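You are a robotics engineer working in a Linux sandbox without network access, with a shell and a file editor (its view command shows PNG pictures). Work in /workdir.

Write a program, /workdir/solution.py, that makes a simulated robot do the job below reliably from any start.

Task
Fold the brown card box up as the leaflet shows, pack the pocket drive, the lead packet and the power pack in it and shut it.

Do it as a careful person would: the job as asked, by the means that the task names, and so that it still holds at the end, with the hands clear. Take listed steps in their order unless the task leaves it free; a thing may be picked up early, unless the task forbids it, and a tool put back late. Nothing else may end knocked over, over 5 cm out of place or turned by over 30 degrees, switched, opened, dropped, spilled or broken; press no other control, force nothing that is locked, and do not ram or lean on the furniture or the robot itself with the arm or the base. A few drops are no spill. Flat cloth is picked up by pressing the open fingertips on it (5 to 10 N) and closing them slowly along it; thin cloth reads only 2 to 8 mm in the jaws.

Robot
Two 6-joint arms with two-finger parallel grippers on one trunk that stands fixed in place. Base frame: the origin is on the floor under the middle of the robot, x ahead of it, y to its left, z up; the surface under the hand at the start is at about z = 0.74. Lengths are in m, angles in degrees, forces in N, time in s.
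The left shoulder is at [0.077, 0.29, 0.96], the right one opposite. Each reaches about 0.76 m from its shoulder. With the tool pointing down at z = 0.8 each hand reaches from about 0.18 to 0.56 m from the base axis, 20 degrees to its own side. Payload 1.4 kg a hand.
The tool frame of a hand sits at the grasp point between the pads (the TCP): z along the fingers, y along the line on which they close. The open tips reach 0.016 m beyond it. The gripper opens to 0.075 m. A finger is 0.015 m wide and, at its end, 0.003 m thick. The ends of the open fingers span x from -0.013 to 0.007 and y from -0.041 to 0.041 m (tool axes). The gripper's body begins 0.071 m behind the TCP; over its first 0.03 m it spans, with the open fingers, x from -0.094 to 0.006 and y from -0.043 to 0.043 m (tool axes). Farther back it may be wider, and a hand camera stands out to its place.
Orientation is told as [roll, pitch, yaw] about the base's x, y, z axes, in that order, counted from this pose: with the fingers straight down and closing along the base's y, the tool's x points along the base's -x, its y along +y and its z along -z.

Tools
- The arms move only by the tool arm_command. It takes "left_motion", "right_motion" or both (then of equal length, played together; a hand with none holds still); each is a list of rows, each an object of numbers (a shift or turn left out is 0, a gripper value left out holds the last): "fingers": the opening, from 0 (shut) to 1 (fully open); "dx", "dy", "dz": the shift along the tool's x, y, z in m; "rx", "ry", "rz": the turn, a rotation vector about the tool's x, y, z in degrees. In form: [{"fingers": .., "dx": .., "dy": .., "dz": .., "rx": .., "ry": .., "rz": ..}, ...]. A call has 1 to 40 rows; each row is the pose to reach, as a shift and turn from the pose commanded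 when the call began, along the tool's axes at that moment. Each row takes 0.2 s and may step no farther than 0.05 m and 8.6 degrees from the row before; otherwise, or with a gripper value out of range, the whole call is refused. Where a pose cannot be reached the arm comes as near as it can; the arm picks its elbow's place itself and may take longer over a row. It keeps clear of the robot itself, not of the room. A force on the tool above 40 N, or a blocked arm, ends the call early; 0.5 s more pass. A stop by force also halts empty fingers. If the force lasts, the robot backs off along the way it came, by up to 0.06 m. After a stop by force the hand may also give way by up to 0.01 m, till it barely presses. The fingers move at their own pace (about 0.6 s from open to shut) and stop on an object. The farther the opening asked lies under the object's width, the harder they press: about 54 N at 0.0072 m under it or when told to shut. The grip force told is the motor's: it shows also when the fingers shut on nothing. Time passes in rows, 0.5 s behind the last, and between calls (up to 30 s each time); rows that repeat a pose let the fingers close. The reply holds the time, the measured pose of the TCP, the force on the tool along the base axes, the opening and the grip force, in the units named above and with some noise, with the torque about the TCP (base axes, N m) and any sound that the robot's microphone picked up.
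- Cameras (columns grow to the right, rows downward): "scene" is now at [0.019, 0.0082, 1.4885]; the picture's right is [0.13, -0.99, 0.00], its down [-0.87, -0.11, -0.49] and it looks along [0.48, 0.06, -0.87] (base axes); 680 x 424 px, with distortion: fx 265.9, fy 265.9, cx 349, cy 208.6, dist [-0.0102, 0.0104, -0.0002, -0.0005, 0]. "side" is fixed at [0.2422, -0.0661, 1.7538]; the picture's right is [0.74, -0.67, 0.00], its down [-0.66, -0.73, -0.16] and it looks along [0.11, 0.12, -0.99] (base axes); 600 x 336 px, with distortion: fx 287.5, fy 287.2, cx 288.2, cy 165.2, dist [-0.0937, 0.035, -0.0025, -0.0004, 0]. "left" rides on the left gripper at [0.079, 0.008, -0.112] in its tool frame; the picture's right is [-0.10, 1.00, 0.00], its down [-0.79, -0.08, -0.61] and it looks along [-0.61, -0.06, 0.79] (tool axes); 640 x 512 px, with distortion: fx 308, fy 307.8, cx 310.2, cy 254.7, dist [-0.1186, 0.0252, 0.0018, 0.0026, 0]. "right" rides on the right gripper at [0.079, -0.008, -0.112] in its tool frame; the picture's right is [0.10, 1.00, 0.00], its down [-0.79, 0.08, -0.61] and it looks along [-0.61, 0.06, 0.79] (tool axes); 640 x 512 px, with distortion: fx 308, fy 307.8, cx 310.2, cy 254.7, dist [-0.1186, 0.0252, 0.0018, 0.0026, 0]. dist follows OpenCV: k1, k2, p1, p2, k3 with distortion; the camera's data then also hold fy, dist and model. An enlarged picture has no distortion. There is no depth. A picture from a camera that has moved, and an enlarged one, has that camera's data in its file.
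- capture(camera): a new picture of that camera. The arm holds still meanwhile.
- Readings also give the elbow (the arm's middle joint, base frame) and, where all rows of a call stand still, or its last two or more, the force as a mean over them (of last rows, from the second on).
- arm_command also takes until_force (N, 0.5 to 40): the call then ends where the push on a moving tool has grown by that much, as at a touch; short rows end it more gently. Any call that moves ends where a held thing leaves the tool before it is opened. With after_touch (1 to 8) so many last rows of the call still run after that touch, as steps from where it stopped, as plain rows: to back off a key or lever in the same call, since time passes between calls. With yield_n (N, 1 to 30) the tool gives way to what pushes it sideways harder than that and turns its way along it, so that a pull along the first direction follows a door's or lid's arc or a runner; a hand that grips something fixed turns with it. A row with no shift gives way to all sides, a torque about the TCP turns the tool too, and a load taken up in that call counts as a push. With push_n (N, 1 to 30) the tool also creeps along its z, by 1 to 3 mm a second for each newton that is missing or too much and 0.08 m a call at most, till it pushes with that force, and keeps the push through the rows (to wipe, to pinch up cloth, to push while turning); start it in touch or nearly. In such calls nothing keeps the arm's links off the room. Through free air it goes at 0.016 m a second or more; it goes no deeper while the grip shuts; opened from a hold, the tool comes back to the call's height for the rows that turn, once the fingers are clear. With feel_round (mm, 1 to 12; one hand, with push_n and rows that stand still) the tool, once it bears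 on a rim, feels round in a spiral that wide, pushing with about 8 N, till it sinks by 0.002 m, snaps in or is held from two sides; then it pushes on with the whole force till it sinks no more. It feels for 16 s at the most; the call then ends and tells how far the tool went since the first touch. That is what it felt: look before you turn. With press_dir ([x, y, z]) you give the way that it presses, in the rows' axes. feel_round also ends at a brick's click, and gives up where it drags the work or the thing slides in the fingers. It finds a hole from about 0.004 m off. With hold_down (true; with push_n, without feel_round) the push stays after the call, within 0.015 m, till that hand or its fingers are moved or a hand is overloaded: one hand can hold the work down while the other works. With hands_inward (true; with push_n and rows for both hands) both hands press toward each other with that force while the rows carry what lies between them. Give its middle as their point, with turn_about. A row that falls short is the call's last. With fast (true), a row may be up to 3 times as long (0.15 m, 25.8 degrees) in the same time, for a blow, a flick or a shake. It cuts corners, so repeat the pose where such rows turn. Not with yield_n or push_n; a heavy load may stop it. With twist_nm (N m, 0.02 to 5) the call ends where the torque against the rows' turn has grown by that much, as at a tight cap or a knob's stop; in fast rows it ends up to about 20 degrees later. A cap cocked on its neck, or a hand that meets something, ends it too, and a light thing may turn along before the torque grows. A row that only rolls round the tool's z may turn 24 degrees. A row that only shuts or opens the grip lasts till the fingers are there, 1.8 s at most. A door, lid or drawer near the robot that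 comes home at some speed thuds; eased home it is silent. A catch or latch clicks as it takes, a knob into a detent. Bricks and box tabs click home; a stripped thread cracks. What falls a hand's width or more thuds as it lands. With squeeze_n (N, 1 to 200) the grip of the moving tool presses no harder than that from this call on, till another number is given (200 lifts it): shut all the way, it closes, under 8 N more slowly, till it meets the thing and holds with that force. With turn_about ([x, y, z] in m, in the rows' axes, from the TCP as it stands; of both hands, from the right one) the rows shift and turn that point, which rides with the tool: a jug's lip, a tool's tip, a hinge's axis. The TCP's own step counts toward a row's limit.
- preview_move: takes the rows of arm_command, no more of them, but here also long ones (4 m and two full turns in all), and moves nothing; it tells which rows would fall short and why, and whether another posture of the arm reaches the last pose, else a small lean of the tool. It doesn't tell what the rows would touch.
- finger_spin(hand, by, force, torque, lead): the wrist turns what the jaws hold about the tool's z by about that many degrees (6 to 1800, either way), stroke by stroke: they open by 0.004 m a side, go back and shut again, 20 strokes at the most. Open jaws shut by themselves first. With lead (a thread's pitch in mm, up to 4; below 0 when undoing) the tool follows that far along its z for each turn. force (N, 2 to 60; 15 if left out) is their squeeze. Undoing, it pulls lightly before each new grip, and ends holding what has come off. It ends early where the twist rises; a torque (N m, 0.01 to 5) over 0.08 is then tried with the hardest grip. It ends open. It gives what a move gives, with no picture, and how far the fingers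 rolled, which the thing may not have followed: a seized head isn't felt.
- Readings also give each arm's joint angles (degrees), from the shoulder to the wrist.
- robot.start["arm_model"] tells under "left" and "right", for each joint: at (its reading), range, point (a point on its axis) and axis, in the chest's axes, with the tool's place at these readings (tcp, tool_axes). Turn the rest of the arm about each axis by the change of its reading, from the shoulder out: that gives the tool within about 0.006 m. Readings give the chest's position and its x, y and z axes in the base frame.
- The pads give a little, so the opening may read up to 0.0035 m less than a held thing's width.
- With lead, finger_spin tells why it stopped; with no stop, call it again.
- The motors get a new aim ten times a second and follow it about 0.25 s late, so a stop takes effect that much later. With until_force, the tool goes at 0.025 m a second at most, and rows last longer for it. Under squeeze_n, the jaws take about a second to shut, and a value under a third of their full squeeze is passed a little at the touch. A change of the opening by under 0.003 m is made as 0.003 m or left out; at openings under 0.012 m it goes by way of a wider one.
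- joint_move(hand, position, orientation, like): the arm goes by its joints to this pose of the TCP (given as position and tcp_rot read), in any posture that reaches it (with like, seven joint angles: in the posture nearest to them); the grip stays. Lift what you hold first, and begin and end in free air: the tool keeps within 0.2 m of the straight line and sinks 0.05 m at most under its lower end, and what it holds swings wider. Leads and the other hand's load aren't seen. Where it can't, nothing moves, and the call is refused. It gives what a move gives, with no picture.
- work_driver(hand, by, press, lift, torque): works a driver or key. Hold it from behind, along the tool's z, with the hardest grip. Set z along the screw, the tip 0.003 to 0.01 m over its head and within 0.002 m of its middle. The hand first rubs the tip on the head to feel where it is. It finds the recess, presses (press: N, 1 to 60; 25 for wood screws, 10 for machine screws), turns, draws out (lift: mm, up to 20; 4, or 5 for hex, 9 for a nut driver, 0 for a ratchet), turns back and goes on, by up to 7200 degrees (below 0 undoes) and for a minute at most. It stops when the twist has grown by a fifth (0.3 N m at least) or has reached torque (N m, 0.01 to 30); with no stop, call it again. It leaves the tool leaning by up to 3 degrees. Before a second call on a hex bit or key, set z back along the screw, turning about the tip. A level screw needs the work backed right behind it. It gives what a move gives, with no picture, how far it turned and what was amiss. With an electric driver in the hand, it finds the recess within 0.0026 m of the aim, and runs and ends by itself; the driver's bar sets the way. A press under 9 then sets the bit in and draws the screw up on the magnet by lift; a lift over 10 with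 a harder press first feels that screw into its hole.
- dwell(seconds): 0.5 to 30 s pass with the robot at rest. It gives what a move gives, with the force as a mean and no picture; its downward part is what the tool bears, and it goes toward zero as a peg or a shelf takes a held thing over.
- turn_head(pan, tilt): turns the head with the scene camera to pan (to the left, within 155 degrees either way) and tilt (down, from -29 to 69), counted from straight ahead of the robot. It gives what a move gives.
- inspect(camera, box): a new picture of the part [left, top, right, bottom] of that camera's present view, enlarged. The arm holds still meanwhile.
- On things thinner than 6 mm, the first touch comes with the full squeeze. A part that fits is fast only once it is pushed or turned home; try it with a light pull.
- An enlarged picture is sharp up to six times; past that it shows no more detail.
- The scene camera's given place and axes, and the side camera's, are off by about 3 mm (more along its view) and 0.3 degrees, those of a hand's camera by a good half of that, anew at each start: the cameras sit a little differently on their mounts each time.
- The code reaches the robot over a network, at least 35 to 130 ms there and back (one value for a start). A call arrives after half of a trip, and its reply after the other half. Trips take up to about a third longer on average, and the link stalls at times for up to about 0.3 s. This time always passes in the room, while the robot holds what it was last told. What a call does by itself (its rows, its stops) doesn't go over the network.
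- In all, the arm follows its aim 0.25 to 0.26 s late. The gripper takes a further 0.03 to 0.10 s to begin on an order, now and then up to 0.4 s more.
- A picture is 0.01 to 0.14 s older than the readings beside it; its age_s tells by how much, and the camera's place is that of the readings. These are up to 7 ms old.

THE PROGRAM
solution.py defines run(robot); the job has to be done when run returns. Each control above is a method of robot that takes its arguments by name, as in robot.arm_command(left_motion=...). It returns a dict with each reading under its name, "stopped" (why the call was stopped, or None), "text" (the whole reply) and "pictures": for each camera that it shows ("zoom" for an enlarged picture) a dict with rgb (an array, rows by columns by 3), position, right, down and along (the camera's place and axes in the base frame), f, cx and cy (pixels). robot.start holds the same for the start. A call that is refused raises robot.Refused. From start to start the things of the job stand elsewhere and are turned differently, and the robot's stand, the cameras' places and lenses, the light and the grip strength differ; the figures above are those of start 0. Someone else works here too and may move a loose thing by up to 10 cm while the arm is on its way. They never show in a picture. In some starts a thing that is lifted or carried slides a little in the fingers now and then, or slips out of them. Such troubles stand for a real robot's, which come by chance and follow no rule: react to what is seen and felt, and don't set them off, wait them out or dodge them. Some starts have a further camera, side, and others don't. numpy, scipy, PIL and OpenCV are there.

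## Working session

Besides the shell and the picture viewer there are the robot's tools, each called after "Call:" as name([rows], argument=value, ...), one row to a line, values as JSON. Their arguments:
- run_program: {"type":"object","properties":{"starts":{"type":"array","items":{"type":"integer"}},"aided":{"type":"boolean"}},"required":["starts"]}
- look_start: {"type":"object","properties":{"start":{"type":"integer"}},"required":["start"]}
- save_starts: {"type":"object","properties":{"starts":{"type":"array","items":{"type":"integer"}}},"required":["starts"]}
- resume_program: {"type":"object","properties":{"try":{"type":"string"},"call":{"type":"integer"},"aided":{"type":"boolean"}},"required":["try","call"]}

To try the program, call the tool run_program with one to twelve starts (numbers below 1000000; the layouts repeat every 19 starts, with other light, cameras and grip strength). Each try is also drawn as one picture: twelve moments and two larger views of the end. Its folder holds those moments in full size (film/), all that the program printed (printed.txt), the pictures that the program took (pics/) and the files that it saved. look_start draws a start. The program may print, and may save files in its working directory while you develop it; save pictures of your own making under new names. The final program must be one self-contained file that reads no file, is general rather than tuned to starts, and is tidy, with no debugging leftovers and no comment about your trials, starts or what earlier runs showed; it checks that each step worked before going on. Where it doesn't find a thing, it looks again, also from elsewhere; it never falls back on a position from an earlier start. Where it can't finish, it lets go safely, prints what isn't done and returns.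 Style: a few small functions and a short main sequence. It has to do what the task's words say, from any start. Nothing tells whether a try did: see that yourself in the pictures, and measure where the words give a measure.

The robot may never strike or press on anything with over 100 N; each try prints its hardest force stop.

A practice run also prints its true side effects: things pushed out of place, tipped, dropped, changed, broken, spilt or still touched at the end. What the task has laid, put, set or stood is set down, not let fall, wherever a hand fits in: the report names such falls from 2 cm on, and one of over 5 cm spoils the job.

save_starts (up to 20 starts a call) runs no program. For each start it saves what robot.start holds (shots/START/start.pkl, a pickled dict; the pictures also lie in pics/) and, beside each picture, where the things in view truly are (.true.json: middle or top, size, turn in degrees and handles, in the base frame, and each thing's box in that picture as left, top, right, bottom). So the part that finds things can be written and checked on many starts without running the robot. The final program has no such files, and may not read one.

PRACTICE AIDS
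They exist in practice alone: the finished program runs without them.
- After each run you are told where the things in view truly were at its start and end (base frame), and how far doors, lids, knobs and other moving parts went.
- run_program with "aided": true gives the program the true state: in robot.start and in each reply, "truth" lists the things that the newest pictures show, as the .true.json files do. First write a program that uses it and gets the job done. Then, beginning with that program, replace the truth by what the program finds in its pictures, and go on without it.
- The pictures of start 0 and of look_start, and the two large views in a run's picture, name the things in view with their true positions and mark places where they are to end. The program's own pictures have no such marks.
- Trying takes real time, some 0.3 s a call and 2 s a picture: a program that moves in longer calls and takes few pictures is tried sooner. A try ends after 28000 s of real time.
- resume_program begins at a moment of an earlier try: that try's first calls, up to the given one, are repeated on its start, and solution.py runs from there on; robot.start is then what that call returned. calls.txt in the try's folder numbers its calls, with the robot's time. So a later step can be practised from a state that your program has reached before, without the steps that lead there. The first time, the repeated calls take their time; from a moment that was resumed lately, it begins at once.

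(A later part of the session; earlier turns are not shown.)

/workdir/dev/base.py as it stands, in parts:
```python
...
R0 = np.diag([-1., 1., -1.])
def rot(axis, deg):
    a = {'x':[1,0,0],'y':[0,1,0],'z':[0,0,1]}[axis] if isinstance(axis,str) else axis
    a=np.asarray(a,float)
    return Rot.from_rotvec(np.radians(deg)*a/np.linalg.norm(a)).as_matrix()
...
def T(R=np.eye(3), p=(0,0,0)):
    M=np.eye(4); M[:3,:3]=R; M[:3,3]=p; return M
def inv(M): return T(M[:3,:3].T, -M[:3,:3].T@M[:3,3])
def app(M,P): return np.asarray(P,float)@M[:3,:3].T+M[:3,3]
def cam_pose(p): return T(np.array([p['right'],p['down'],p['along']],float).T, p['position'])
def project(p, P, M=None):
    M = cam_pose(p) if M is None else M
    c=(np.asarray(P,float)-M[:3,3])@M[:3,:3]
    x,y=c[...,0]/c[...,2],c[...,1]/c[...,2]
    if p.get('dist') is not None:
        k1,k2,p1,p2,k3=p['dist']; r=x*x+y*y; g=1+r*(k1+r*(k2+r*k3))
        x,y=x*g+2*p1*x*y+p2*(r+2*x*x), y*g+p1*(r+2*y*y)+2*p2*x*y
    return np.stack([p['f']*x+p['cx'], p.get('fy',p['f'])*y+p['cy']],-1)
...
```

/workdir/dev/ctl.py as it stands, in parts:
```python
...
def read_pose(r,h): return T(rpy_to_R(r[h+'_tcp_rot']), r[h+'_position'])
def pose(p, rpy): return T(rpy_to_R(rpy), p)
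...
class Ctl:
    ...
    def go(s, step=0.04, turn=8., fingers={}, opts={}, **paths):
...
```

```bash
cd /workdir; python3 - <<'E'
import sys; sys.path.insert(0,'dev')
from ctl import *
log=pickle.load(open('runs/004_start13/log.pkl','rb'))
ims=[]
for i in (0,1,3,4,6,7):
    h,r,p=log[i]; im=p['rgb'].astype(float)/255; im=(im**0.55*255).astype(np.uint8).copy()
    M=read_pose(r,h)
    for a,col in zip(np.eye(3),((255,0,0),(0,255,0),(0,0,255))):
        q=project(p,app(M,[np.zeros(3),a*0.02])).astype(int); cv2.line(im,tuple(q[0]),tuple(q[1]),col,1)
    ims.append(cv2.resize(im,(680,424)))
cv2.imwrite('/tmp/a.png',np.vstack([np.hstack(ims[j:j+2]) for j in (0,2,4)])[:,:,::-1])
E
```

```text
(no output)
```

View /tmp/a.png

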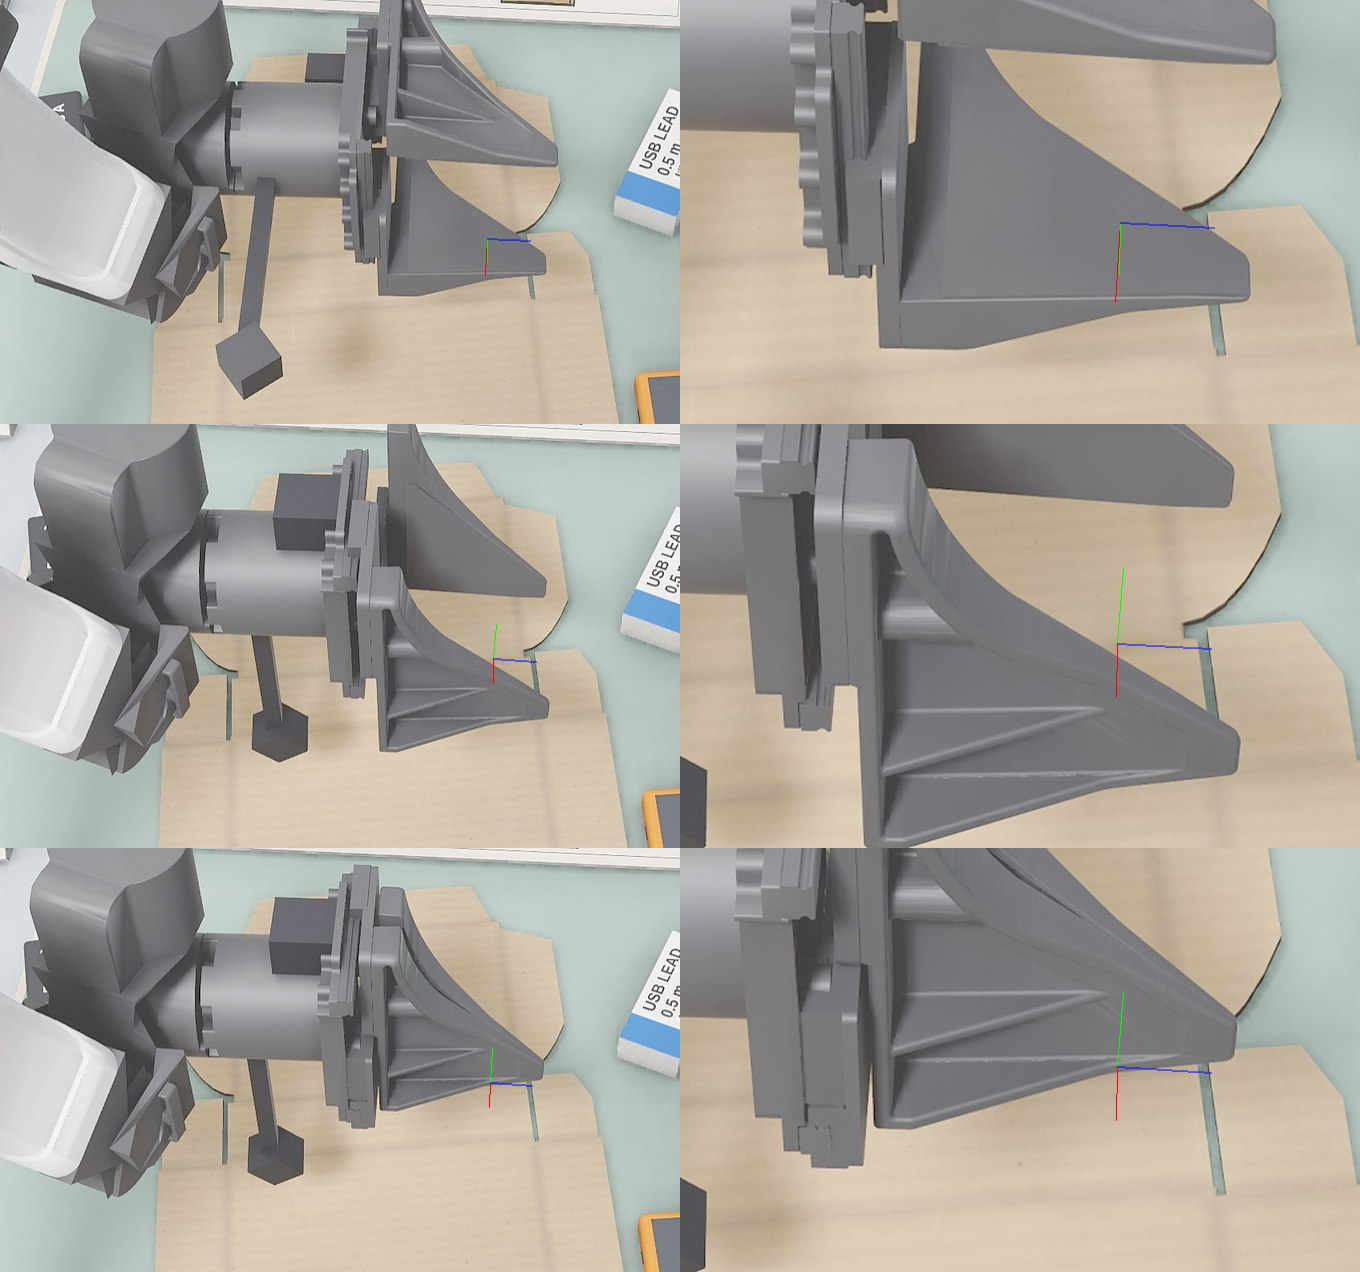

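```bash
cd /workdir; cat > dev/model.py <<'E'
from base import *
TH=0.0026
def _m(P): return [(u,-v) for u,v in P]
def _sym(P): return P+_m(P)[::-1]
# name: parent, hinge point (u,v), hinge axis, outline (mm)
_side=[(-70.6,96.7),(-71.4,99.8),(-71.4,139.4),(71.4,139.4),(71.4,99.8),(70.6,96.7)]
_fe=[(-70.6,99.8),(-126.2,99.8),(-126.2,127.8),(-106,137.8),(-70.6,137.8)]
_be=[(70.6,99.8),(70.6,137.8),(101.6,137.8),(121.4,127.5),(121.4,99.8)]
_wing=[(123.5,92),(125.5,100),(131.5,108),(143,116.5),(161.5,126.6),(234.7,126.6),(247.5,92)]
PANELS={
 'base':(None,(0,0),(1,0),_sym([(-74,96.7),(74,96.7)])),
 'ls':('base',(0,96.7),(1,0),_side), 'rs':('base',(0,-96.7),(-1,0),_m(_side)[::-1]),
 'lfe':('ls',(-70.6,0),(0,1),_fe), 'rfe':('rs',(-70.6,0),(0,1),_m(_fe)[::-1]),
 'lbe':('ls',(70.6,0),(0,-1),_be), 'rbe':('rs',(70.6,0),(0,-1),_m(_be)[::-1]),
 'fw':('base',(-74,0),(0,1),_sym([(-117,98.2),(-74,98.2)])),
 'wt':('fw',(-116.5,0),(0,1),_sym([(-124,93.6),(-117,93.8)])),
 'iw':('wt',(-123.8,0),(0,1),_sym([(-164.5,36),(-167.5,38),(-167.5,69),(-164.5,71),(-164.5,91),(-124,93.6)])),
 'bw':('base',(74,0),(0,-1),_sym([(74,96.6),(117.2,96.6)])),
 'lid':('bw',(116.5,0),(0,-1),_sym([(117.2,93),(254.6,93)])),
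 'lw':('lid',(0,92),(1,0),_wing), 'rw':('lid',(0,-92),(-1,0),_m(_wing)[::-1]),
 'flap':('lid',(253.7,0),(0,-1),_sym([(254,86.4),(289.4,75.6)])),
}
def frames(ang):
    F={}
    for n,(par,h,ax,_) in PANELS.items():
        if par is None: F[n]=np.eye(4); continue
        R=rot([ax[0],ax[1],0],ang.get(n,0.)); c=np.array([h[0]/1e3,h[1]/1e3,TH/2])
        F[n]=F[par]@T(R,c-R@c)
    return F
def flat_outline(step=0.004):
    """points and outward normals of the flat blank's free edges"""
    polys={n:np.array(v[3],np.float32) for n,v in PANELS.items()}
    P,N=[],[]
    for n,Q in polys.items():
        for a,b in zip(Q,np.roll(Q,-1,0)):
            L=np.linalg.norm(b-a); k=int(L/1e3/step)
            if k<1: continue
            nn=np.array([-(b-a)[1],(b-a)[0]])/L
            for s in (np.arange(k)+.5)/k:
                p=a+(b-a)*s
                if any(cv2.pointPolygonTest(W,tuple(map(float,p+nn*d)),False)>=0 for W in polys.values() for d in (2,5,8)): continue
                P.append([*p/1e3,0]); N.append([*nn,0])
    return np.array(P),np.array(N)
def redness(rgb):
    g=cv2.GaussianBlur(rgb.astype(np.float32),(0,0),0.8)
    return (g[...,0]-g[...,1])/(g[...,0]+g[...,1]+30)
def sample(img,q):
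    return cv2.remap(img,q[...,0].astype(np.float32),q[...,1].astype(np.float32),cv2.INTER_LINEAR,borderMode=cv2.BORDER_CONSTANT,borderValue=float('nan'))
def twist(x): return T(Rot.from_rotvec(x[3:]).as_matrix(),x[:3])
OUT=flat_outline()
def fit_flat(p,C,ranges=(40,30,20,12,8,5,4,4)):
    """C: camera pose in the box frame; returns refined pose"""
    a=redness(p['rgb']); P0,N0=OUT
    for R in ranges:
        P=P0.copy(); P[:,2]=np.where(((C[:3,3]-P)*N0).sum(1)>0,TH*0.5,TH)
        front=(P-C[:3,3])@C[:3,2]>0.03
        c=(P-C[:3,3])@C[:3,:3]; front&=np.hypot(c[:,0],c[:,1])<1.5*c[:,2]
        q=project(p,P,C); t=project(p,P+np.cross([0,0,1],N0)*1e-3,C)-q
        n=np.stack([-t[:,1],t[:,0]],1); n/=np.linalg.norm(n,axis=1)[:,None]
        n*=np.sign((n*(project(p,P+N0*1e-3,C)-q)).sum(1))[:,None]
        s=np.arange(-R-4,R+4.1,0.5); prof=sample(a,q[:,None]+n[:,None]*s[None,:,None])
        ins,out=prof[:,:-12],prof[:,12:]
        sc=np.nan_to_num(np.minimum(ins-0.02,-out+0.0),nan=-1)
        g=np.nan_to_num(prof[:,4:-8]-prof[:,8:-4],nan=-1)
        g=np.where(sc>0.01,g,-1)*(1-0.3*(s[6:-6]/R)**2)
        k=g.argmax(1); i=np.arange(len(k)); ok=(g[i,k]>0.025)&front&(k>0)&(k<g.shape[1]-1)
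        kk=np.clip(k,1,g.shape[1]-2); y0,y1,y2=g[i,kk-1],g[i,kk],g[i,kk+1]
        d=s[6:-6][k]+np.where((y0>0)&(y2>0),0.25*(y0-y2)/np.minimum(y0-2*y1+y2,-1e-6),0)
        if ok.sum()<15: return C,0,9
        tgt=q+n*d[:,None]; P,n,tgt=P[ok],n[ok],tgt[ok]
        for it in range(4):
            f=lambda x:((project(p,P,C@twist(x))-tgt)*n).sum(1)
            r=f(np.zeros(6)); J=np.stack([(f(e*1e-5)-r)/1e-5 for e in np.eye(6)],1)
            w=1/(1+(r/(R/5))**2)
            pri=np.diag([1/0.002**2]*3+[1/0.1**2]*3)*(R/10)**2 if R>8 else np.eye(6)*1e-3
            x=-np.linalg.solve(J.T@(J*w[:,None])+pri,J.T@(w*r)); C=C@twist(x)
    inl=np.abs(r)<1.2
    fit_flat.info=J[inl].T@J[inl]
    return C,int(inl.sum()),float(np.sqrt(np.mean(r[inl]**2)))
def draw(p,C,ang={},scale=1,col=(255,0,255),gamma=0.8):
    im=cv2.resize(((p['rgb']/255.)**gamma*255).astype(np.uint8),None,fx=scale,fy=scale,interpolation=cv2.INTER_CUBIC)
    F=frames(ang)
    for n,v in PANELS.items():
        Q=np.array(v[3])/1e3; Q=np.concatenate([np.linspace(a,b,6) for a,b in zip(Q,np.roll(Q,-1,0))])
        P=app(F[n],np.c_[Q,np.full(len(Q),TH/2)]); c=(P-C[:3,3])@C[:3,:3]
        if (np.hypot(c[:,0],c[:,1])>2*c[:,2]).any(): continue
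        q=(project(p,P,C)+.5)*scale-.5
        cv2.polylines(im,[(q*16).astype(np.int32)],True,col,1,cv2.LINE_AA,4)
    return im
E
cat > dev/kin.py <<'E'
from base import *
IDX=[0,1,3,4,5,6]
class Kin:
    def __init__(s,m,chest=(0,0,0.96)):
        s.q0=np.array(m['at'])[IDX]; s.pt=np.array(m['point'])[IDX]+chest; s.ax=np.array(m['axis'])[IDX]
        s.ax/=np.linalg.norm(s.ax,axis=1)[:,None]
        s.rng=np.array(m['range'])[IDX]
        U,_,V=np.linalg.svd(np.array(m['tool_axes']).T)
        s.M0=T(U@V,np.array(m['tcp'])+chest)
    def fk(s,q):
        G=np.eye(4); pts=[];axs=[];Gs=[]
        for i in range(6):
            pts.append(app(G,s.pt[i])); axs.append(G[:3,:3]@s.ax[i])
            R=Rot.from_rotvec(s.ax[i]*np.radians(q[i]-s.q0[i])).as_matrix()
            G=G@T(R,s.pt[i]-R@s.pt[i]); Gs.append(G)
        return G@s.M0,np.array(pts),np.array(axs)
    def jac(s,q):
        M,p,a=s.fk(q); return M,np.vstack([np.cross(a,M[:3,3]-p).T,a.T])
    def ik(s,M,q=None,it=30):
        q=s.q0.copy() if q is None else np.array(q,float)
        for _ in range(it):
            A,J=s.jac(q); e=np.r_[M[:3,3]-A[:3,3],0.2*Rot.from_matrix(M[:3,:3]@A[:3,:3].T).as_rotvec()]
            if np.linalg.norm(e)<2e-5: break
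            J[3:]*=0.2; dq=np.degrees(np.linalg.solve(J.T@J+1e-5*np.eye(6),J.T@e))
            q=np.clip(q+dq/max(1,np.abs(dq).max()/20),s.rng[:,0],s.rng[:,1])
        return q,np.linalg.norm(e)
E
cat > solution.py <<'E'
import sys; sys.path.insert(0,'/workdir/dev')
from ctl import *
from kin import *
def run(robot):
    c=Ctl(robot); rng=np.random.default_rng(1)
    box=[t for t in robot.start['truth'] if t['name']=='brown card box'][0]
    B=T(rot('z',box['yaw']+90),[*box['centre'][:2],0.74])
    park={'left':pose([0.28,0.33,1.0],[0,0,0]),'right':pose([0.28,-0.33,1.0],[0,0,0])}
    c.go(**park); log=[]
    log.append(('scene',c.r,robot.capture(camera='scene')['pictures']['scene'],None))
    for h,sg in (('left',1),('right',-1)):
        K=Kin(robot.start['arm_model'][h]); n=0
        while n<24:
            yaw=rng.uniform(-100,100); til=rng.uniform(-35,35,2); til[0]-=sg*10
            R=rot('x',til[0])@rot('y',til[1])@rot('z',yaw)@R0
            M=T(R,[0,0,0]); al=R@[-0.61,0,0.79]; al=R@[-0.45,0,0.89]
            if al[2]>-0.6: continue
            z=rng.uniform(0.82,0.9); cam=R@[0.079,0,-0.112]
            tgt=app(B,[rng.uniform(-0.05,0.1),rng.uniform(-0.06,0.06),0])
            d=(z+cam[2]-0.74)/-al[2]; M[:3,3]=tgt-al*d-cam
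            if M[0,3]>0.5 or app(M,[0.09,0,-0.112])[0]<0.2: continue
            q,e=K.ik(M)
            if e>1e-3 or (q-K.rng[:,0]).min()<5 or (K.rng[:,1]-q).min()<5: continue
            c.go(**{h:M}); c.go(**{h:[M]*3}); n+=1
            log.append((h,c.r,robot.capture(camera=h)['pictures'][h],M))
        c.go(**{h:park[h]})
    pickle.dump((robot.start,B,log),open('log.pkl','wb'))
E
```

```text
(no output)
```

Call:
run_program(starts=[0], aided=true)

```text
start 0: the program ran to its end; ended at 180 s after 148 calls; force stops 0; side effects: none; picture: runs/005_start0/film.png
truly, at the start (base frame, m): brown card box middle [0.368, 0.021, 0.741], turned -106.0 degrees; pocket drive middle [0.368, -0.213, 0.748], turned 147.0 degrees; brown card box inside top [0.37, 0.02, 0.743], turned -106.0 degrees; lead packet middle [0.513, -0.221, 0.751], turned 63.0 degrees; power pack middle [0.315, 0.229, 0.753], turned -51.0 degrees; brown card box left front ear middle [0.307, 0.161, 0.741], turned to -0.0 degrees (shut 90.0, open 0.0); brown card box front wall middle [0.276, 0.047, 0.741], turned to -0.0 degrees (shut 90.0, open 0.0); brown card box wall top middle [0.252, 0.054, 0.741], turned to -0.0 degrees (shut 90.0, open 0.0); brown card box left side middle [0.401, 0.134, 0.741], turned to 0.0 degrees (shut 90.0, open 0.0); brown card box inner wall middle [0.229, 0.061, 0.741], turned to 0.0 degrees (shut 90.0, open 0.0); brown card box right side middle [0.336, -0.093, 0.741], turned to 0.0 degrees (shut 90.0, open 0.0); brown card box right back ear middle [0.427, -0.119, 0.741], turned to 0.0 degrees (shut 90.0, open 0.0); brown card box right front ear middle [0.242, -0.065, 0.741], turned to -0.0 degrees (shut 90.0, open 0.0);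 brown card box left back ear middle [0.492, 0.108, 0.741], turned to 0.0 degrees (shut 90.0, open 0.0); brown card box right lid wing middle [0.52, -0.135, 0.741], turned to 0.0 degrees (shut 90.0, open 0.0); brown card box back wall middle [0.46, -0.006, 0.741], turned to -0.0 degrees (shut 90.0, open 0.0)
truly, at the end (base frame, m): brown card box middle [0.368, 0.021, 0.741], turned -106.0 degrees; pocket drive middle [0.368, -0.213, 0.748], turned 147.0 degrees; brown card box inside top [0.37, 0.02, 0.743], turned -106.0 degrees; lead packet middle [0.513, -0.221, 0.751], turned 63.0 degrees; power pack middle [0.315, 0.229, 0.753], turned -51.0 degrees; blue usb plug middle [0.25, 0.328, 0.744], turned -90.0 degrees; red usb plug middle [0.25, 0.37, 0.744], turned -90.0 degrees; blue usb lead middle [0.405, 0.315, 0.743]; red usb lead middle [0.405, 0.357, 0.743]; usb hub middle [0.323, 0.5, 0.764], turned -90.0 degrees; brown card box left front ear middle [0.307, 0.161, 0.741], turned to -0.0 degrees (shut 90.0, open 0.0); drive bank middle [0.462, 0.5, 0.785], turned -90.0 degrees; brown card box left side middle [0.401, 0.134, 0.741], turned to 0.0 degrees (shut 90.0, open 0.0); brown card box right side middle [0.336, -0.093, 0.741], turned to 0.0 degrees (shut 90.0, open 0.0); brown card box right back ear middle [0.427, -0.119, 0.741], turned to 0.0 degrees (shut 90.0, open 0.0); brown card box inner wall middle [0.229, 0.061, 0.741], turned to 0.0 degrees (shut 90.0, open 0.0)
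truly, parts that move: brown card box left front ear turns from 90 (shut) to 0 (open) degrees: -0 at the start, -0 to -0 on the way, -0 at the end; brown card box front wall turns from 90 (shut) to 0 (open) degrees: -0 at the start, -0 to -0 on the way, -0 at the end; brown card box wall top turns from 90 (shut) to 0 (open) degrees: -0 at the start, -0 to -0 on the way, -0 at the end; brown card box left side turns from 90 (shut) to 0 (open) degrees: 0 at the start, 0 to 0 on the way, 0 at the end; brown card box inner wall turns from 90 (shut) to 0 (open) degrees: 0 at the start, 0 to 0 on the way, 0 at the end; brown card box right side turns from 90 (shut) to 0 (open) degrees: 0 at the start, 0 to 0 on the way, 0 at the end; brown card box right back ear turns from 90 (shut) to 0 (open) degrees: 0 at the start, 0 to 0 on the way, 0 at the end; brown card box right front ear turns from 90 (shut) to 0 (open) degrees: -0 at the start, -0 to -0 on the way, -0 at the end
   ! right None ['row 3 (row 3: joint 4 at its end (1 is at the shoulder); short by 0.002 m and 4.0 degrees)']
   ! right None ['row 1 (row 1: joint 4 at its end (1 is at the shoulder); short by 0.002 m and 6.0 degrees)']
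```

```bash
cd /workdir; cat > /tmp/an.py <<'E'
import sys; sys.path.insert(0,'/workdir/dev')
from ctl import *
from model import *
from kin import *
np.set_printoptions(precision=1,suppress=True,linewidth=170)
st,B,log=pickle.load(open(sys.argv[1]+'/log.pkl','rb'))
ims=[];res=[]
for h,r,p,M in log:
    C0=inv(B)@cam_pose(p); U,_,V=np.linalg.svd(C0[:3,:3]); C0[:3,:3]=U@V
    C,n,rms=fit_flat(p,C0)
    ims.append(cv2.resize(draw(p,C),(320,256)))
    if M is None: print('scene',n,rms,(C[:3,3]-C0[:3,3])*1e3); continue
    Mr=read_pose(r,h); Mt=B@C@inv(B@C0)@Mr
    K=Kin(st['arm_model'][h]); q=np.array(r[h+'_joint angles'])[IDX]
    w=Rot.from_matrix(Mt[:3,:3]@Mr[:3,:3].T).as_rotvec()
    J=K.jac(q)[1]; dq=np.degrees(np.linalg.solve(J,np.r_[Mt[:3,3]-Mr[:3,3],w]))
    print(h[0],n,round(rms,2),'err',(Mt[:3,3]-Mr[:3,3])*1e3,np.degrees(w),'dq',dq,'track',(Mr[:3,3]-M[:3,3])*1e3,'fk',(K.fk(q)[0][:3,3]-Mr[:3,3])*1e3)
    res.append((h,r,M,Mr,Mt,n,rms,getattr(fit_flat,'info',None),C,C0))
pickle.dump((st,B,res),open(sys.argv[1]+'/res.pkl','wb'))
cv2.imwrite('/tmp/a.png',np.vstack([np.hstack(ims[j:j+4]) for j in (1,5,25,29)])[:,:,::-1])
E
python3 /tmp/an.py runs/005_start0
```

```text
scene 301 0.21027212257111103 [ 6.1  1.3 -5. ]
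l 231 0.26 err [-1.5 -1.   3.4] [-0.7 -2.6  1.8] dq [ 0.3 -3.2  3.6 -4.2  0.8  2.3] track [ 0.2 -1.  -2.1] fk [ 0.  -0.   0.3]
l 222 0.26 err [-1.3 -0.2 -1.6] [ 0.6 -2.7  1.5] dq [ 0.1 -3.3  4.6 -5.2  0.7  2.1] track [-0.7 -0.6  0.3] fk [-0.1  0.2 -0.3]
l 197 0.34 err [-1.4 -4.9  0.9] [-1.9 -2.7  1.8] dq [ 0.6 -2.5  4.2 -5.2  0.2  2.4] track [-1.1 -0.5 -0.5] fk [0.2 0.1 0.3]
l 214 0.3 err [-2.2 -7.7  0.2] [-2.3 -2.7  2.3] dq [ 1.1 -1.9  3.2 -3.6  0.5  3.6] track [ 0.8 -0.3 -0.6] fk [ 0.2 -0.  -0. ]
l 262 0.27 err [-2.8 -7.   4.5] [-2.2 -2.5  1.7] dq [ 1.7 -2.9  2.3 -3.1  1.1  3.2] track [-0.2  0.9  0.1] fk [-0.1 -0.3  0.3]
l 207 0.32 err [-2.2 -6.8  0.1] [-2.4 -2.6  2. ] dq [ 0.8 -2.2  3.4 -4.4  0.4  2.8] track [-3.2  3.5  1.6] fk [-0.1  0.4 -0.4]
l 198 0.26 err [-4.  -2.3  5. ] [-0.8 -2.   1.5] dq [ 0.8 -2.8  3.7 -4.2  1.   2.4] track [ 0.8  0.1 -1.5] fk [-0.1  0.3 -0.3]
l 200 0.22 err [-1.  -2.5 -1. ] [-0.4 -2.9  1.9] dq [ 0.4 -3.5  5.1 -5.6  0.5  2.5] track [-1.8 -0.8 -1.1] fk [ 0.1 -0.1  0.1]
l 277 0.26 err [-1.1 -4.2  5.2] [-2.  -3.   1.9] dq [ 1.  -3.6  2.4 -2.7  0.7  2.9] track [-0.1 -1.  -0.2] fk [-0.1  0.   0.4]
l 210 0.27 err [-0.9 -6.1 -0.9] [-1.2 -3.   2. ] dq [ 0.9 -2.7  4.2 -4.6  0.5  3. ] track [-0.2  2.1 -0. ] fk [0.1 0.1 0. ]
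l 280 0.27 err [-4.4  0.1  5.5] [-0.4 -2.1  1.2] dq [ 0.3 -3.6  2.9 -2.6  0.4  1.9] track [ 0.9  1.4 -0.6] fk [-0.1 -0.   0.1]
l 158 0.24 err [-1.3 -3.6  1.9] [-1.3 -2.6  2. ] dq [ 0.7 -2.8  3.8 -4.6  0.8  2.7] track [-0.8 -0.6  0.3] fk [0.4 0.1 0.2]
l 166 0.3 err [-3.  -6.2 -1.4] [-2.6 -2.7  1.9] dq [ 0.7 -2.8  5.3 -5.3  0.4  2.7] track [-0.5 -0.1  0.6] fk [ 0.1 -0.2  0.3]
l 151 0.33 err [-0.7 -5.7  0.2] [-0.6 -2.7  1.9] dq [ 1.  -2.4  3.5 -4.3  0.7  3. ] track [-0.4 -0.5 -2.1] fk [ 0.1  0.3 -0.2]
l 222 0.27 err [-0.8 -6.5  1.4] [-1.7 -2.5  2. ] dq [ 1.  -2.2  2.6 -3.9  0.9  3. ] track [ 0.   0.7 -0.9] fk [-0.5  0.3 -0.2]
l 234 0.25 err [-2.6 -6.8  3.8] [-2.3 -2.3  1.7] dq [ 1.3 -2.5  2.5 -3.6  0.7  2.9] track [-0.9  1.2 -0.2] fk [0.4 0.3 0.2]
l 181 0.29 err [-1.1 -6.3 -1.6] [-1.4 -2.8  1.8] dq [ 0.8 -2.5  4.  -4.9  0.5  2.6] track [-1.5  0.5  0.2] fk [-0.1 -0.  -0.1]
l 242 0.28 err [-2.4 -3.3  3.5] [-0.9 -2.3  1.8] dq [ 0.9 -2.9  3.3 -3.8  1.   2.6] track [-0.4  0.1 -0.2] fk [-0.2 -0.2 -0.1]
l 248 0.28 err [-2.7 -0.3 -4.9] [ 0.3 -2.9  1.4] dq [ 0.1 -3.4  5.7 -6.3  0.4  2.2] track [0.2 0.5 0.2] fk [-0.   0.1 -0.3]
l 243 0.28 err [ 0.7 -1.9  2.5] [-0.7 -2.7  1.8] dq [ 0.3 -2.7  3.2 -4.2  0.5  2.3] track [-0.1  1.2 -0.8] fk [-0.4 -0.2  0.1]
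l 212 0.29 err [-4.7 -9.2 -2.5] [-3.  -2.3  1.8] dq [ 1.2 -1.7  2.8 -3.9  0.3  3.1] track [-1.6 -1.5  1. ] fk [0.2 0.  0.2]
l 209 0.27 err [-1.8 -6.6  1.4] [-2.4 -2.2  1.9] dq [ 0.9 -2.1  2.9 -4.1  0.6  2.7] track [-0.4  0.5  0.8] fk [0.  0.2 0.2]
l 247 0.31 err [-0.4 -5.   2.4] [-1.5 -2.8  1.9] dq [ 0.8 -2.5  2.9 -4.   0.7  2.7] track [-0.9  0.2  0.3] fk [-0.4  0.1  0.1]
l 248 0.32 err [ 0.6 -2.6  1.1] [-0.8 -3.1  2. ] dq [ 0.4 -3.   3.5 -4.5  0.5  2.5] track [0.1 0.2 2.6] fk [ 0.2 -0.   0.1]
r 200 0.22 err [  2.7 -10.8  -3.9] [-1.9  2.  -2.6] dq [-1.3  0.8 -0.8  2.8  0.2  1.3] track [-1.  -2.2  1. ] fk [-0.2  0.1 -0. ]
r 161 0.27 err [  0.6 -11.4  -4. ] [-1.4  2.2 -2.7] dq [-1.2  1.3 -1.6  3.  -0.1  1.5] track [-0.  -0.4  1.2] fk [-0.2 -0.5 -0.5]
r 243 0.25 err [  2.7 -12.   -2. ] [-1.9  1.8 -2.6] dq [-1.6  1.  -0.9  2.5  0.1  1. ] track [ 0.7 -2.4  0.1] fk [-0.3  0.4  0.2]
r 166 0.25 err [  3.  -10.3  -2.5] [-2.3  1.7 -2.7] dq [-1.1  1.1 -1.4  3.   0.6  1.6] track [-0.5 -0.6  1. ] fk [-0.3 -0.3 -0.6]
r 150 0.18 err [ 2.2 -6.1  0.3] [-0.9  3.2 -2.4] dq [-1.1  1.9 -2.7  3.3 -0.   1.6] track [-0.9  0.4 -0.7] fk [-0.1 -0.  -0.1]
r 263 0.29 err [-0.5 -7.3 -1.9] [-1.   2.7 -2.4] dq [-1.2  1.6 -1.8  2.8 -0.1  1.3] track [-0.1  1.3 -0.2] fk [-0.5  0.1 -0.4]
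r 162 0.28 err [ 2.  -8.6 -3.7] [-0.8  3.5 -2.6] dq [-1.2  1.2 -1.8  3.6 -0.1  1.6] track [0.6 0.3 1.1] fk [-0.  -0.   0.1]
r 135 0.26 err [  1.6 -13.2  -4.3] [-1.8  2.6 -2.4] dq [-1.7  1.  -0.8  2.8 -0.3  0.9] track [-1.7  0.2  0.1] fk [-0.  -0.3 -0.6]
r 134 0.18 err [-0.4 -8.5 -1.9] [-1.3  2.6 -2.5] dq [-1.1  0.9 -1.   2.6  0.1  1.5] track [ 0.6 -0.3 -0.1] fk [0.  0.1 0.4]
r 229 0.24 err [ 0.1 -6.1 -0. ] [-1.2  3.2 -2.2] dq [-1.1  1.9 -2.3  3.2  0.   1.2] track [-1.2 -0.2  0.7] fk [ 0.1 -0.1  0.1]
r 208 0.38 err [ 3.7 -4.9 -0.5] [-1.4  3.6 -1.9] dq [-0.7  2.1 -3.8  4.4  0.3  1.7] track [0.1 0.6 1.1] fk [ 0.4 -0.1  0.2]
r 202 0.25 err [  0.6 -10.4  -4.1] [-1.   2.2 -2.2] dq [-1.5  0.8 -0.7  2.3 -0.4  0.9] track [-1.2  0.5 -1.3] fk [-0.2 -0.2 -0.2]
r 134 0.26 err [ 5.4 -8.2 -1. ] [-2.6  2.1 -2.4] dq [-1.1  1.8 -2.9  3.7  0.6  1.7] track [ 1.4  0.8 -1.1] fk [-0.1  0.1  0. ]
r 186 0.31 err [ 6.5 -8.3 -1. ] [-2.9  1.6 -2.8] dq [-1.1  2.4 -4.1  4.1  0.8  2.1] track [ -0.2 -23.1   7.4] fk [ 0.   0.1 -0.6]
r 127 0.23 err [ 2.3 -9.3 -3.9] [-2.2  2.8 -2.6] dq [-1.   1.5 -2.2  3.8  0.4  1.6] track [-4.5 -2.6 -1.1] fk [0.2 0.6 0.2]
r 186 0.2 err [  3.  -12.4  -8.5] [-1.4  1.8 -2.2] dq [-1.2  0.6  0.1  1.9 -0.1  1.2] track [-4.6 -3.1  0.1] fk [ 0.   0.2 -0.2]
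r 139 0.23 err [  5.8 -10.2  -0.9] [-2.5  0.9 -2.8] dq [-1.3  1.4 -2.   3.   0.8  1.7] track [-4.  -3.4  2. ] fk [ 0.1 -0.2 -0.7]
r 201 0.23 err [ 4.8 -9.3 -2.8] [-2.4  3.2 -2.4] dq [-1.3  1.6 -2.3  4.   0.4  1.3] track [-3.5 -4.1  1.4] fk [0.4 0.  0.2]
r 209 0.23 err [  2.5 -10.   -2.1] [-1.5  1.4 -2.6] dq [-1.3  1.  -0.9  2.2  0.1  1.3] track [-4.  -2.1  3.4] fk [ 0.1 -0.2 -0. ]
r 161 0.21 err [  2.5 -12.8  -5.5] [-1.2  1.6 -2.6] dq [-1.3  0.5 -0.1  2.   0.   1.4] track [-6.6 -3.5  1.9] fk [-0.2  0.4  0. ]
r 208 0.32 err [  2.5 -12.   -1.5] [-1.7  1.5 -2.7] dq [-1.6  1.  -1.1  2.5  0.1  1.1] track [-5.8 -3.6  2.4] fk [ 0.1  0.5 -0.1]
r 181 0.3 err [ 2.  -9.9 -1. ] [-1.8  2.7 -2.4] dq [-1.3  1.8 -2.7  3.9  0.1  1.2] track [-4.2 -3.9  0.8] fk [-0.1 -0.1  0.1]
r 230 0.22 err [  2.9 -12.1  -5.6] [-1.7  1.1 -2.4] dq [-1.1  0.4  0.3  1.7  0.3  1.3] track [-3.7 -1.8  0.3] fk [ 0.1 -0.2 -0.3]
r 124 0.22 err [ 4.  -8.2 -3.7] [-1.5  4.  -2.1] dq [-1.4  0.9 -2.   4.8 -0.1  1. ] track [-1.9 -3.2  3.2] fk [-0.1  0.2 -0.2]
```

View /tmp/a.png

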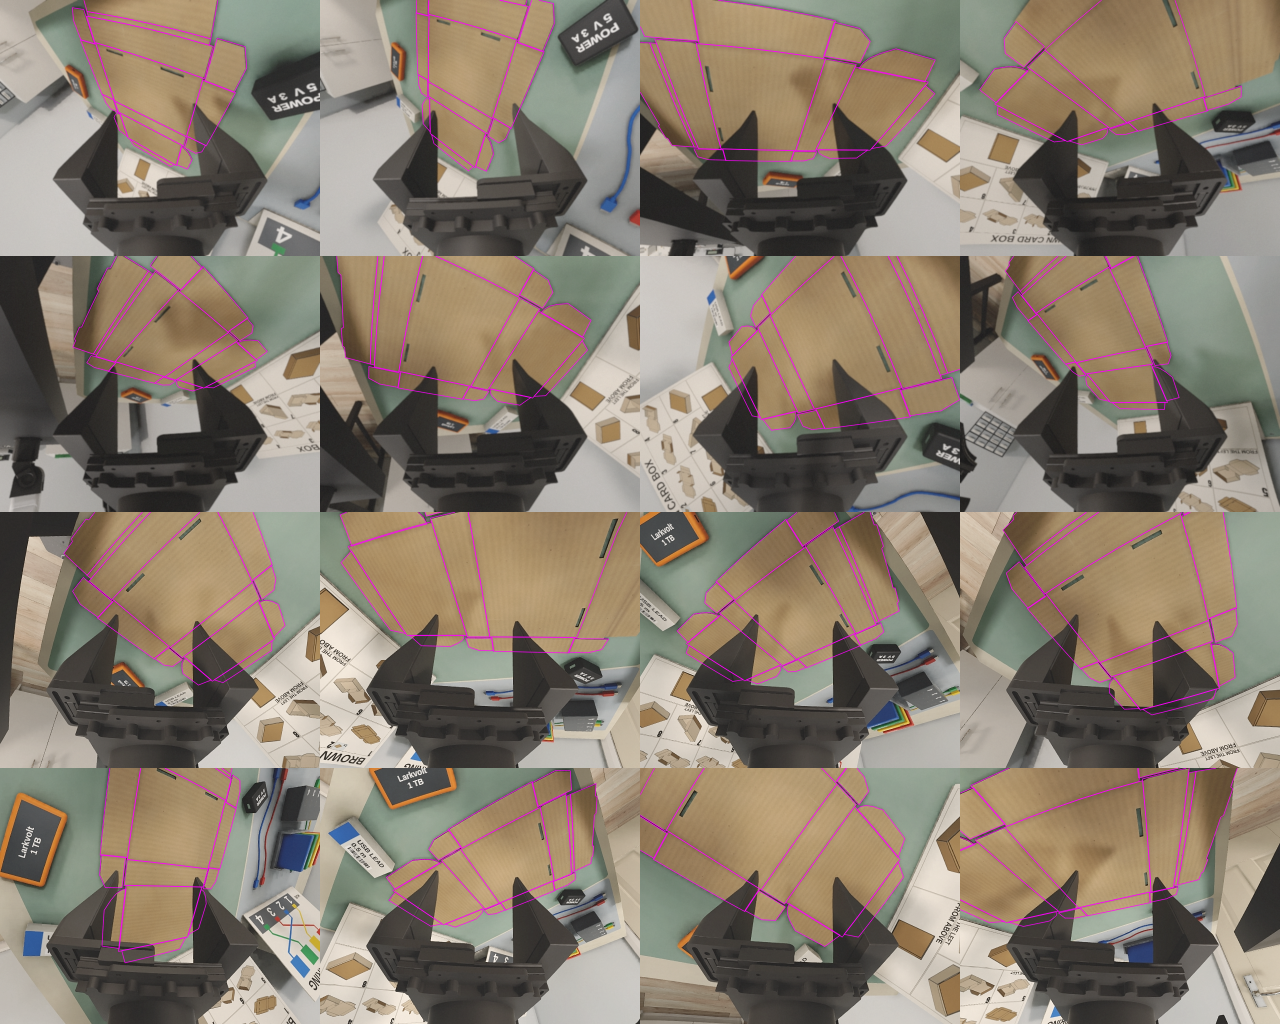

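```bash
cd /workdir; cat > /tmp/fit.py <<'E'
import sys; sys.path.insert(0,'/workdir/dev')
from ctl import *
from model import *
from kin import *
np.set_printoptions(precision=2,suppress=True,linewidth=170)
st,B,res=pickle.load(open(sys.argv[1]+'/res.pkl','rb'))
def skew(a): return np.array([[0,-a[2],a[1]],[a[2],0,-a[0]],[-a[1],a[0],0]])
for h in ('left','right'):
    K=Kin(st['arm_model'][h]); D=[x for x in res if x[0]==h and x[5]>100]
    def feats(r,Mr):
        q=np.array(r[h+'_joint angles'])[IDX]; M,J=K.jac(q); _,p,a=K.fk(q); R=Mr[:3,:3]
        com=[(p[1]+p[2])/2,(p[2]+p[3])/2,p[4],app(Mr,[-0.044,0,-0.09])]; m=[1.4,1.0,0.9,0.9]; link=[1,2,3,5]
        tau=np.array([sum(mm*np.cross(c-p[j],[0,0,-9.8])@a[j] for c,mm,l in zip(com,m,link) if l>=j) for j in range(6)])
        F={}
        F['off']=J
        F['tool']=np.block([[R,np.zeros((3,3))],[np.zeros((3,3)),R]])
        F['toolp']=F['tool'][:,:3]
        F['base']=np.block([[np.eye(3),-skew(Mr[:3,3]-p[0])],[np.zeros((3,3)),np.eye(3)]])
        F['basep']=F['base'][:,:3]
        F['grav']=(J*tau)[:,1:5]
        F['scale']=J*np.radians(q-K.q0)
        F['len']=np.stack([np.r_[p[i+1]-p[i],0,0,0] for i in (1,2)],1)
        return F
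    Fs=[feats(x[1],x[3]) for x in D]
    Y=np.array([np.r_[x[4][:3,3]-x[3][:3,3],Rot.from_matrix(x[4][:3,:3]@x[3][:3,:3].T).as_rotvec()] for x in D])
    W=np.array([1,1,1,.15,.15,.15])*1e3
    for use in (['off'],['off','toolp','basep'],['off','tool'],['off','base'],['off','tool','base'],['off','tool','base','grav'],['off','tool','base','scale'],['off','tool','base','len'],['off','tool','base','grav','scale','len']):
        A=np.array([np.hstack([F[k] for k in use]) for F in Fs])*W[None,:,None]; y=Y*W
        def sol(A,y): A=A.reshape(-1,A.shape[-1]); return np.linalg.solve(A.T@A+np.eye(A.shape[1])*100,A.T@y.ravel())
        x=sol(A,y); e=np.array([y[i]-A[i]@sol(np.delete(A,i,0),np.delete(y,i,0)) for i in range(len(y))])/W
        print(h,use,'loo',e[:,:3].std(0)*1e3,np.degrees(e[:,3:].std(0)))
        if len(use)in(3,4): print('      ',x*1e3)
E
python3 /tmp/fit.py runs/005_start0
```

```text
left ['off'] loo [1.53 2.13 3.15] [0.22 0.36 0.16]
left ['off', 'toolp', 'basep'] loo [0.79 0.76 0.73] [0.23 0.2  0.17]
       [ -4.22   3.17  11.27 -72.12   6.52  28.36   0.37   0.8    0.13 -13.14  -0.04   4.94]
left ['off', 'tool'] loo [1.47 2.03 2.29] [0.28 0.44 0.16]
left ['off', 'base'] loo [1.03 0.76 0.51] [0.24 0.19 0.15]
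left ['off', 'tool', 'base'] loo [0.62 0.64 0.61] [0.14 0.13 0.13]
       [ -0.91  -0.62   8.99 -66.    -2.94  17.46   0.34   0.78  -0.32  -4.16  -4.17 -11.88 -12.43   0.12   3.6    8.23  -2.27   3.56]
left ['off', 'tool', 'base', 'grav'] loo [0.59 0.56 0.48] [0.14 0.09 0.13]
       [ -0.64 -14.01   9.9  -60.71  -3.63  17.3    0.21   1.02   0.35  -4.21  -3.8  -12.78 -11.68  -0.22   0.93   4.62  -7.25   3.3    1.15  -0.57   8.13  10.04]
left ['off', 'tool', 'base', 'scale'] loo [0.52 0.51 0.45] [0.16 0.1  0.13]
       [ -1.35  -6.56   7.06 -61.56  -3.54  17.53   0.24   0.88  -2.03  -3.39  -3.99 -11.85 -12.05  -0.86  -1.13   7.53  -4.3    3.51  -6.65   1.57  -7.43 -12.51  -2.85   0.74]
left ['off', 'tool', 'base', 'len'] loo [0.61 0.59 0.56] [0.15 0.13 0.13]
       [ -2.79  -1.73   5.63 -62.7   -2.61  17.27   0.19   0.91  -2.34  -4.04  -4.02 -11.77 -10.38  -1.85   0.4    8.63  -1.24   1.98  -2.43 -11.78]
left ['off', 'tool', 'base', 'grav', 'scale', 'len'] loo [0.56 0.52 0.53] [0.15 0.08 0.12]
right ['off'] loo [1.86 1.93 0.98] [0.29 0.34 0.17]
right ['off', 'toolp', 'basep'] loo [1.06 0.88 0.85] [0.21 0.21 0.16]
       [-1.88  0.44 18.66 26.23  3.95 43.46  0.31 -1.   -2.89 10.96 -1.73 -0.39]
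right ['off', 'tool'] loo [1.67 2.22 1.03] [0.27 0.36 0.18]
right ['off', 'base'] loo [1.44 0.79 0.63] [0.18 0.2  0.14]
right ['off', 'tool', 'base'] loo [1.   0.79 0.48] [0.14 0.21 0.14]
       [ -2.78  14.48  14.2   28.39  -3.84  21.83   0.06  -0.14  -3.05  -1.14  -2.44  23.98  11.4   -2.47  -0.6   -0.41 -14.22   1.95]
right ['off', 'tool', 'base', 'grav'] loo [0.72 0.66 0.39] [0.14 0.13 0.14]
       [ -3.21  22.4   -6.85  27.07  -5.44  23.5   -0.14  -0.36  -1.21   0.26  -2.44  22.33  11.46  -2.27  -0.15   9.98 -25.98   1.82   0.51   3.27   7.12  23.3 ]
right ['off', 'tool', 'base', 'scale'] loo [0.76 0.64 0.56] [0.13 0.14 0.15]
       [ -1.89  13.36  17.61  29.01  -5.96  23.77  -0.04  -0.38  -2.71  -0.42  -2.23  20.81  12.68  -0.92  -3.87   5.78 -22.38  -0.06  -0.29  -2.67 -12.85 -16.2  -11.57   0.57]
right ['off', 'tool', 'base', 'len'] loo [0.83 0.7  0.46] [0.15 0.2  0.14]
       [ -0.57   9.23   7.62  36.49  -4.18  22.56  -0.01  -0.44  -5.35  -1.17  -2.59  22.56  14.13   0.52  -6.08  -2.88 -11.1   -0.97  -0.45 -17.4 ]
right ['off', 'tool', 'base', 'grav', 'scale', 'len'] loo [0.73 0.68 0.45] [0.13 0.13 0.15]
```

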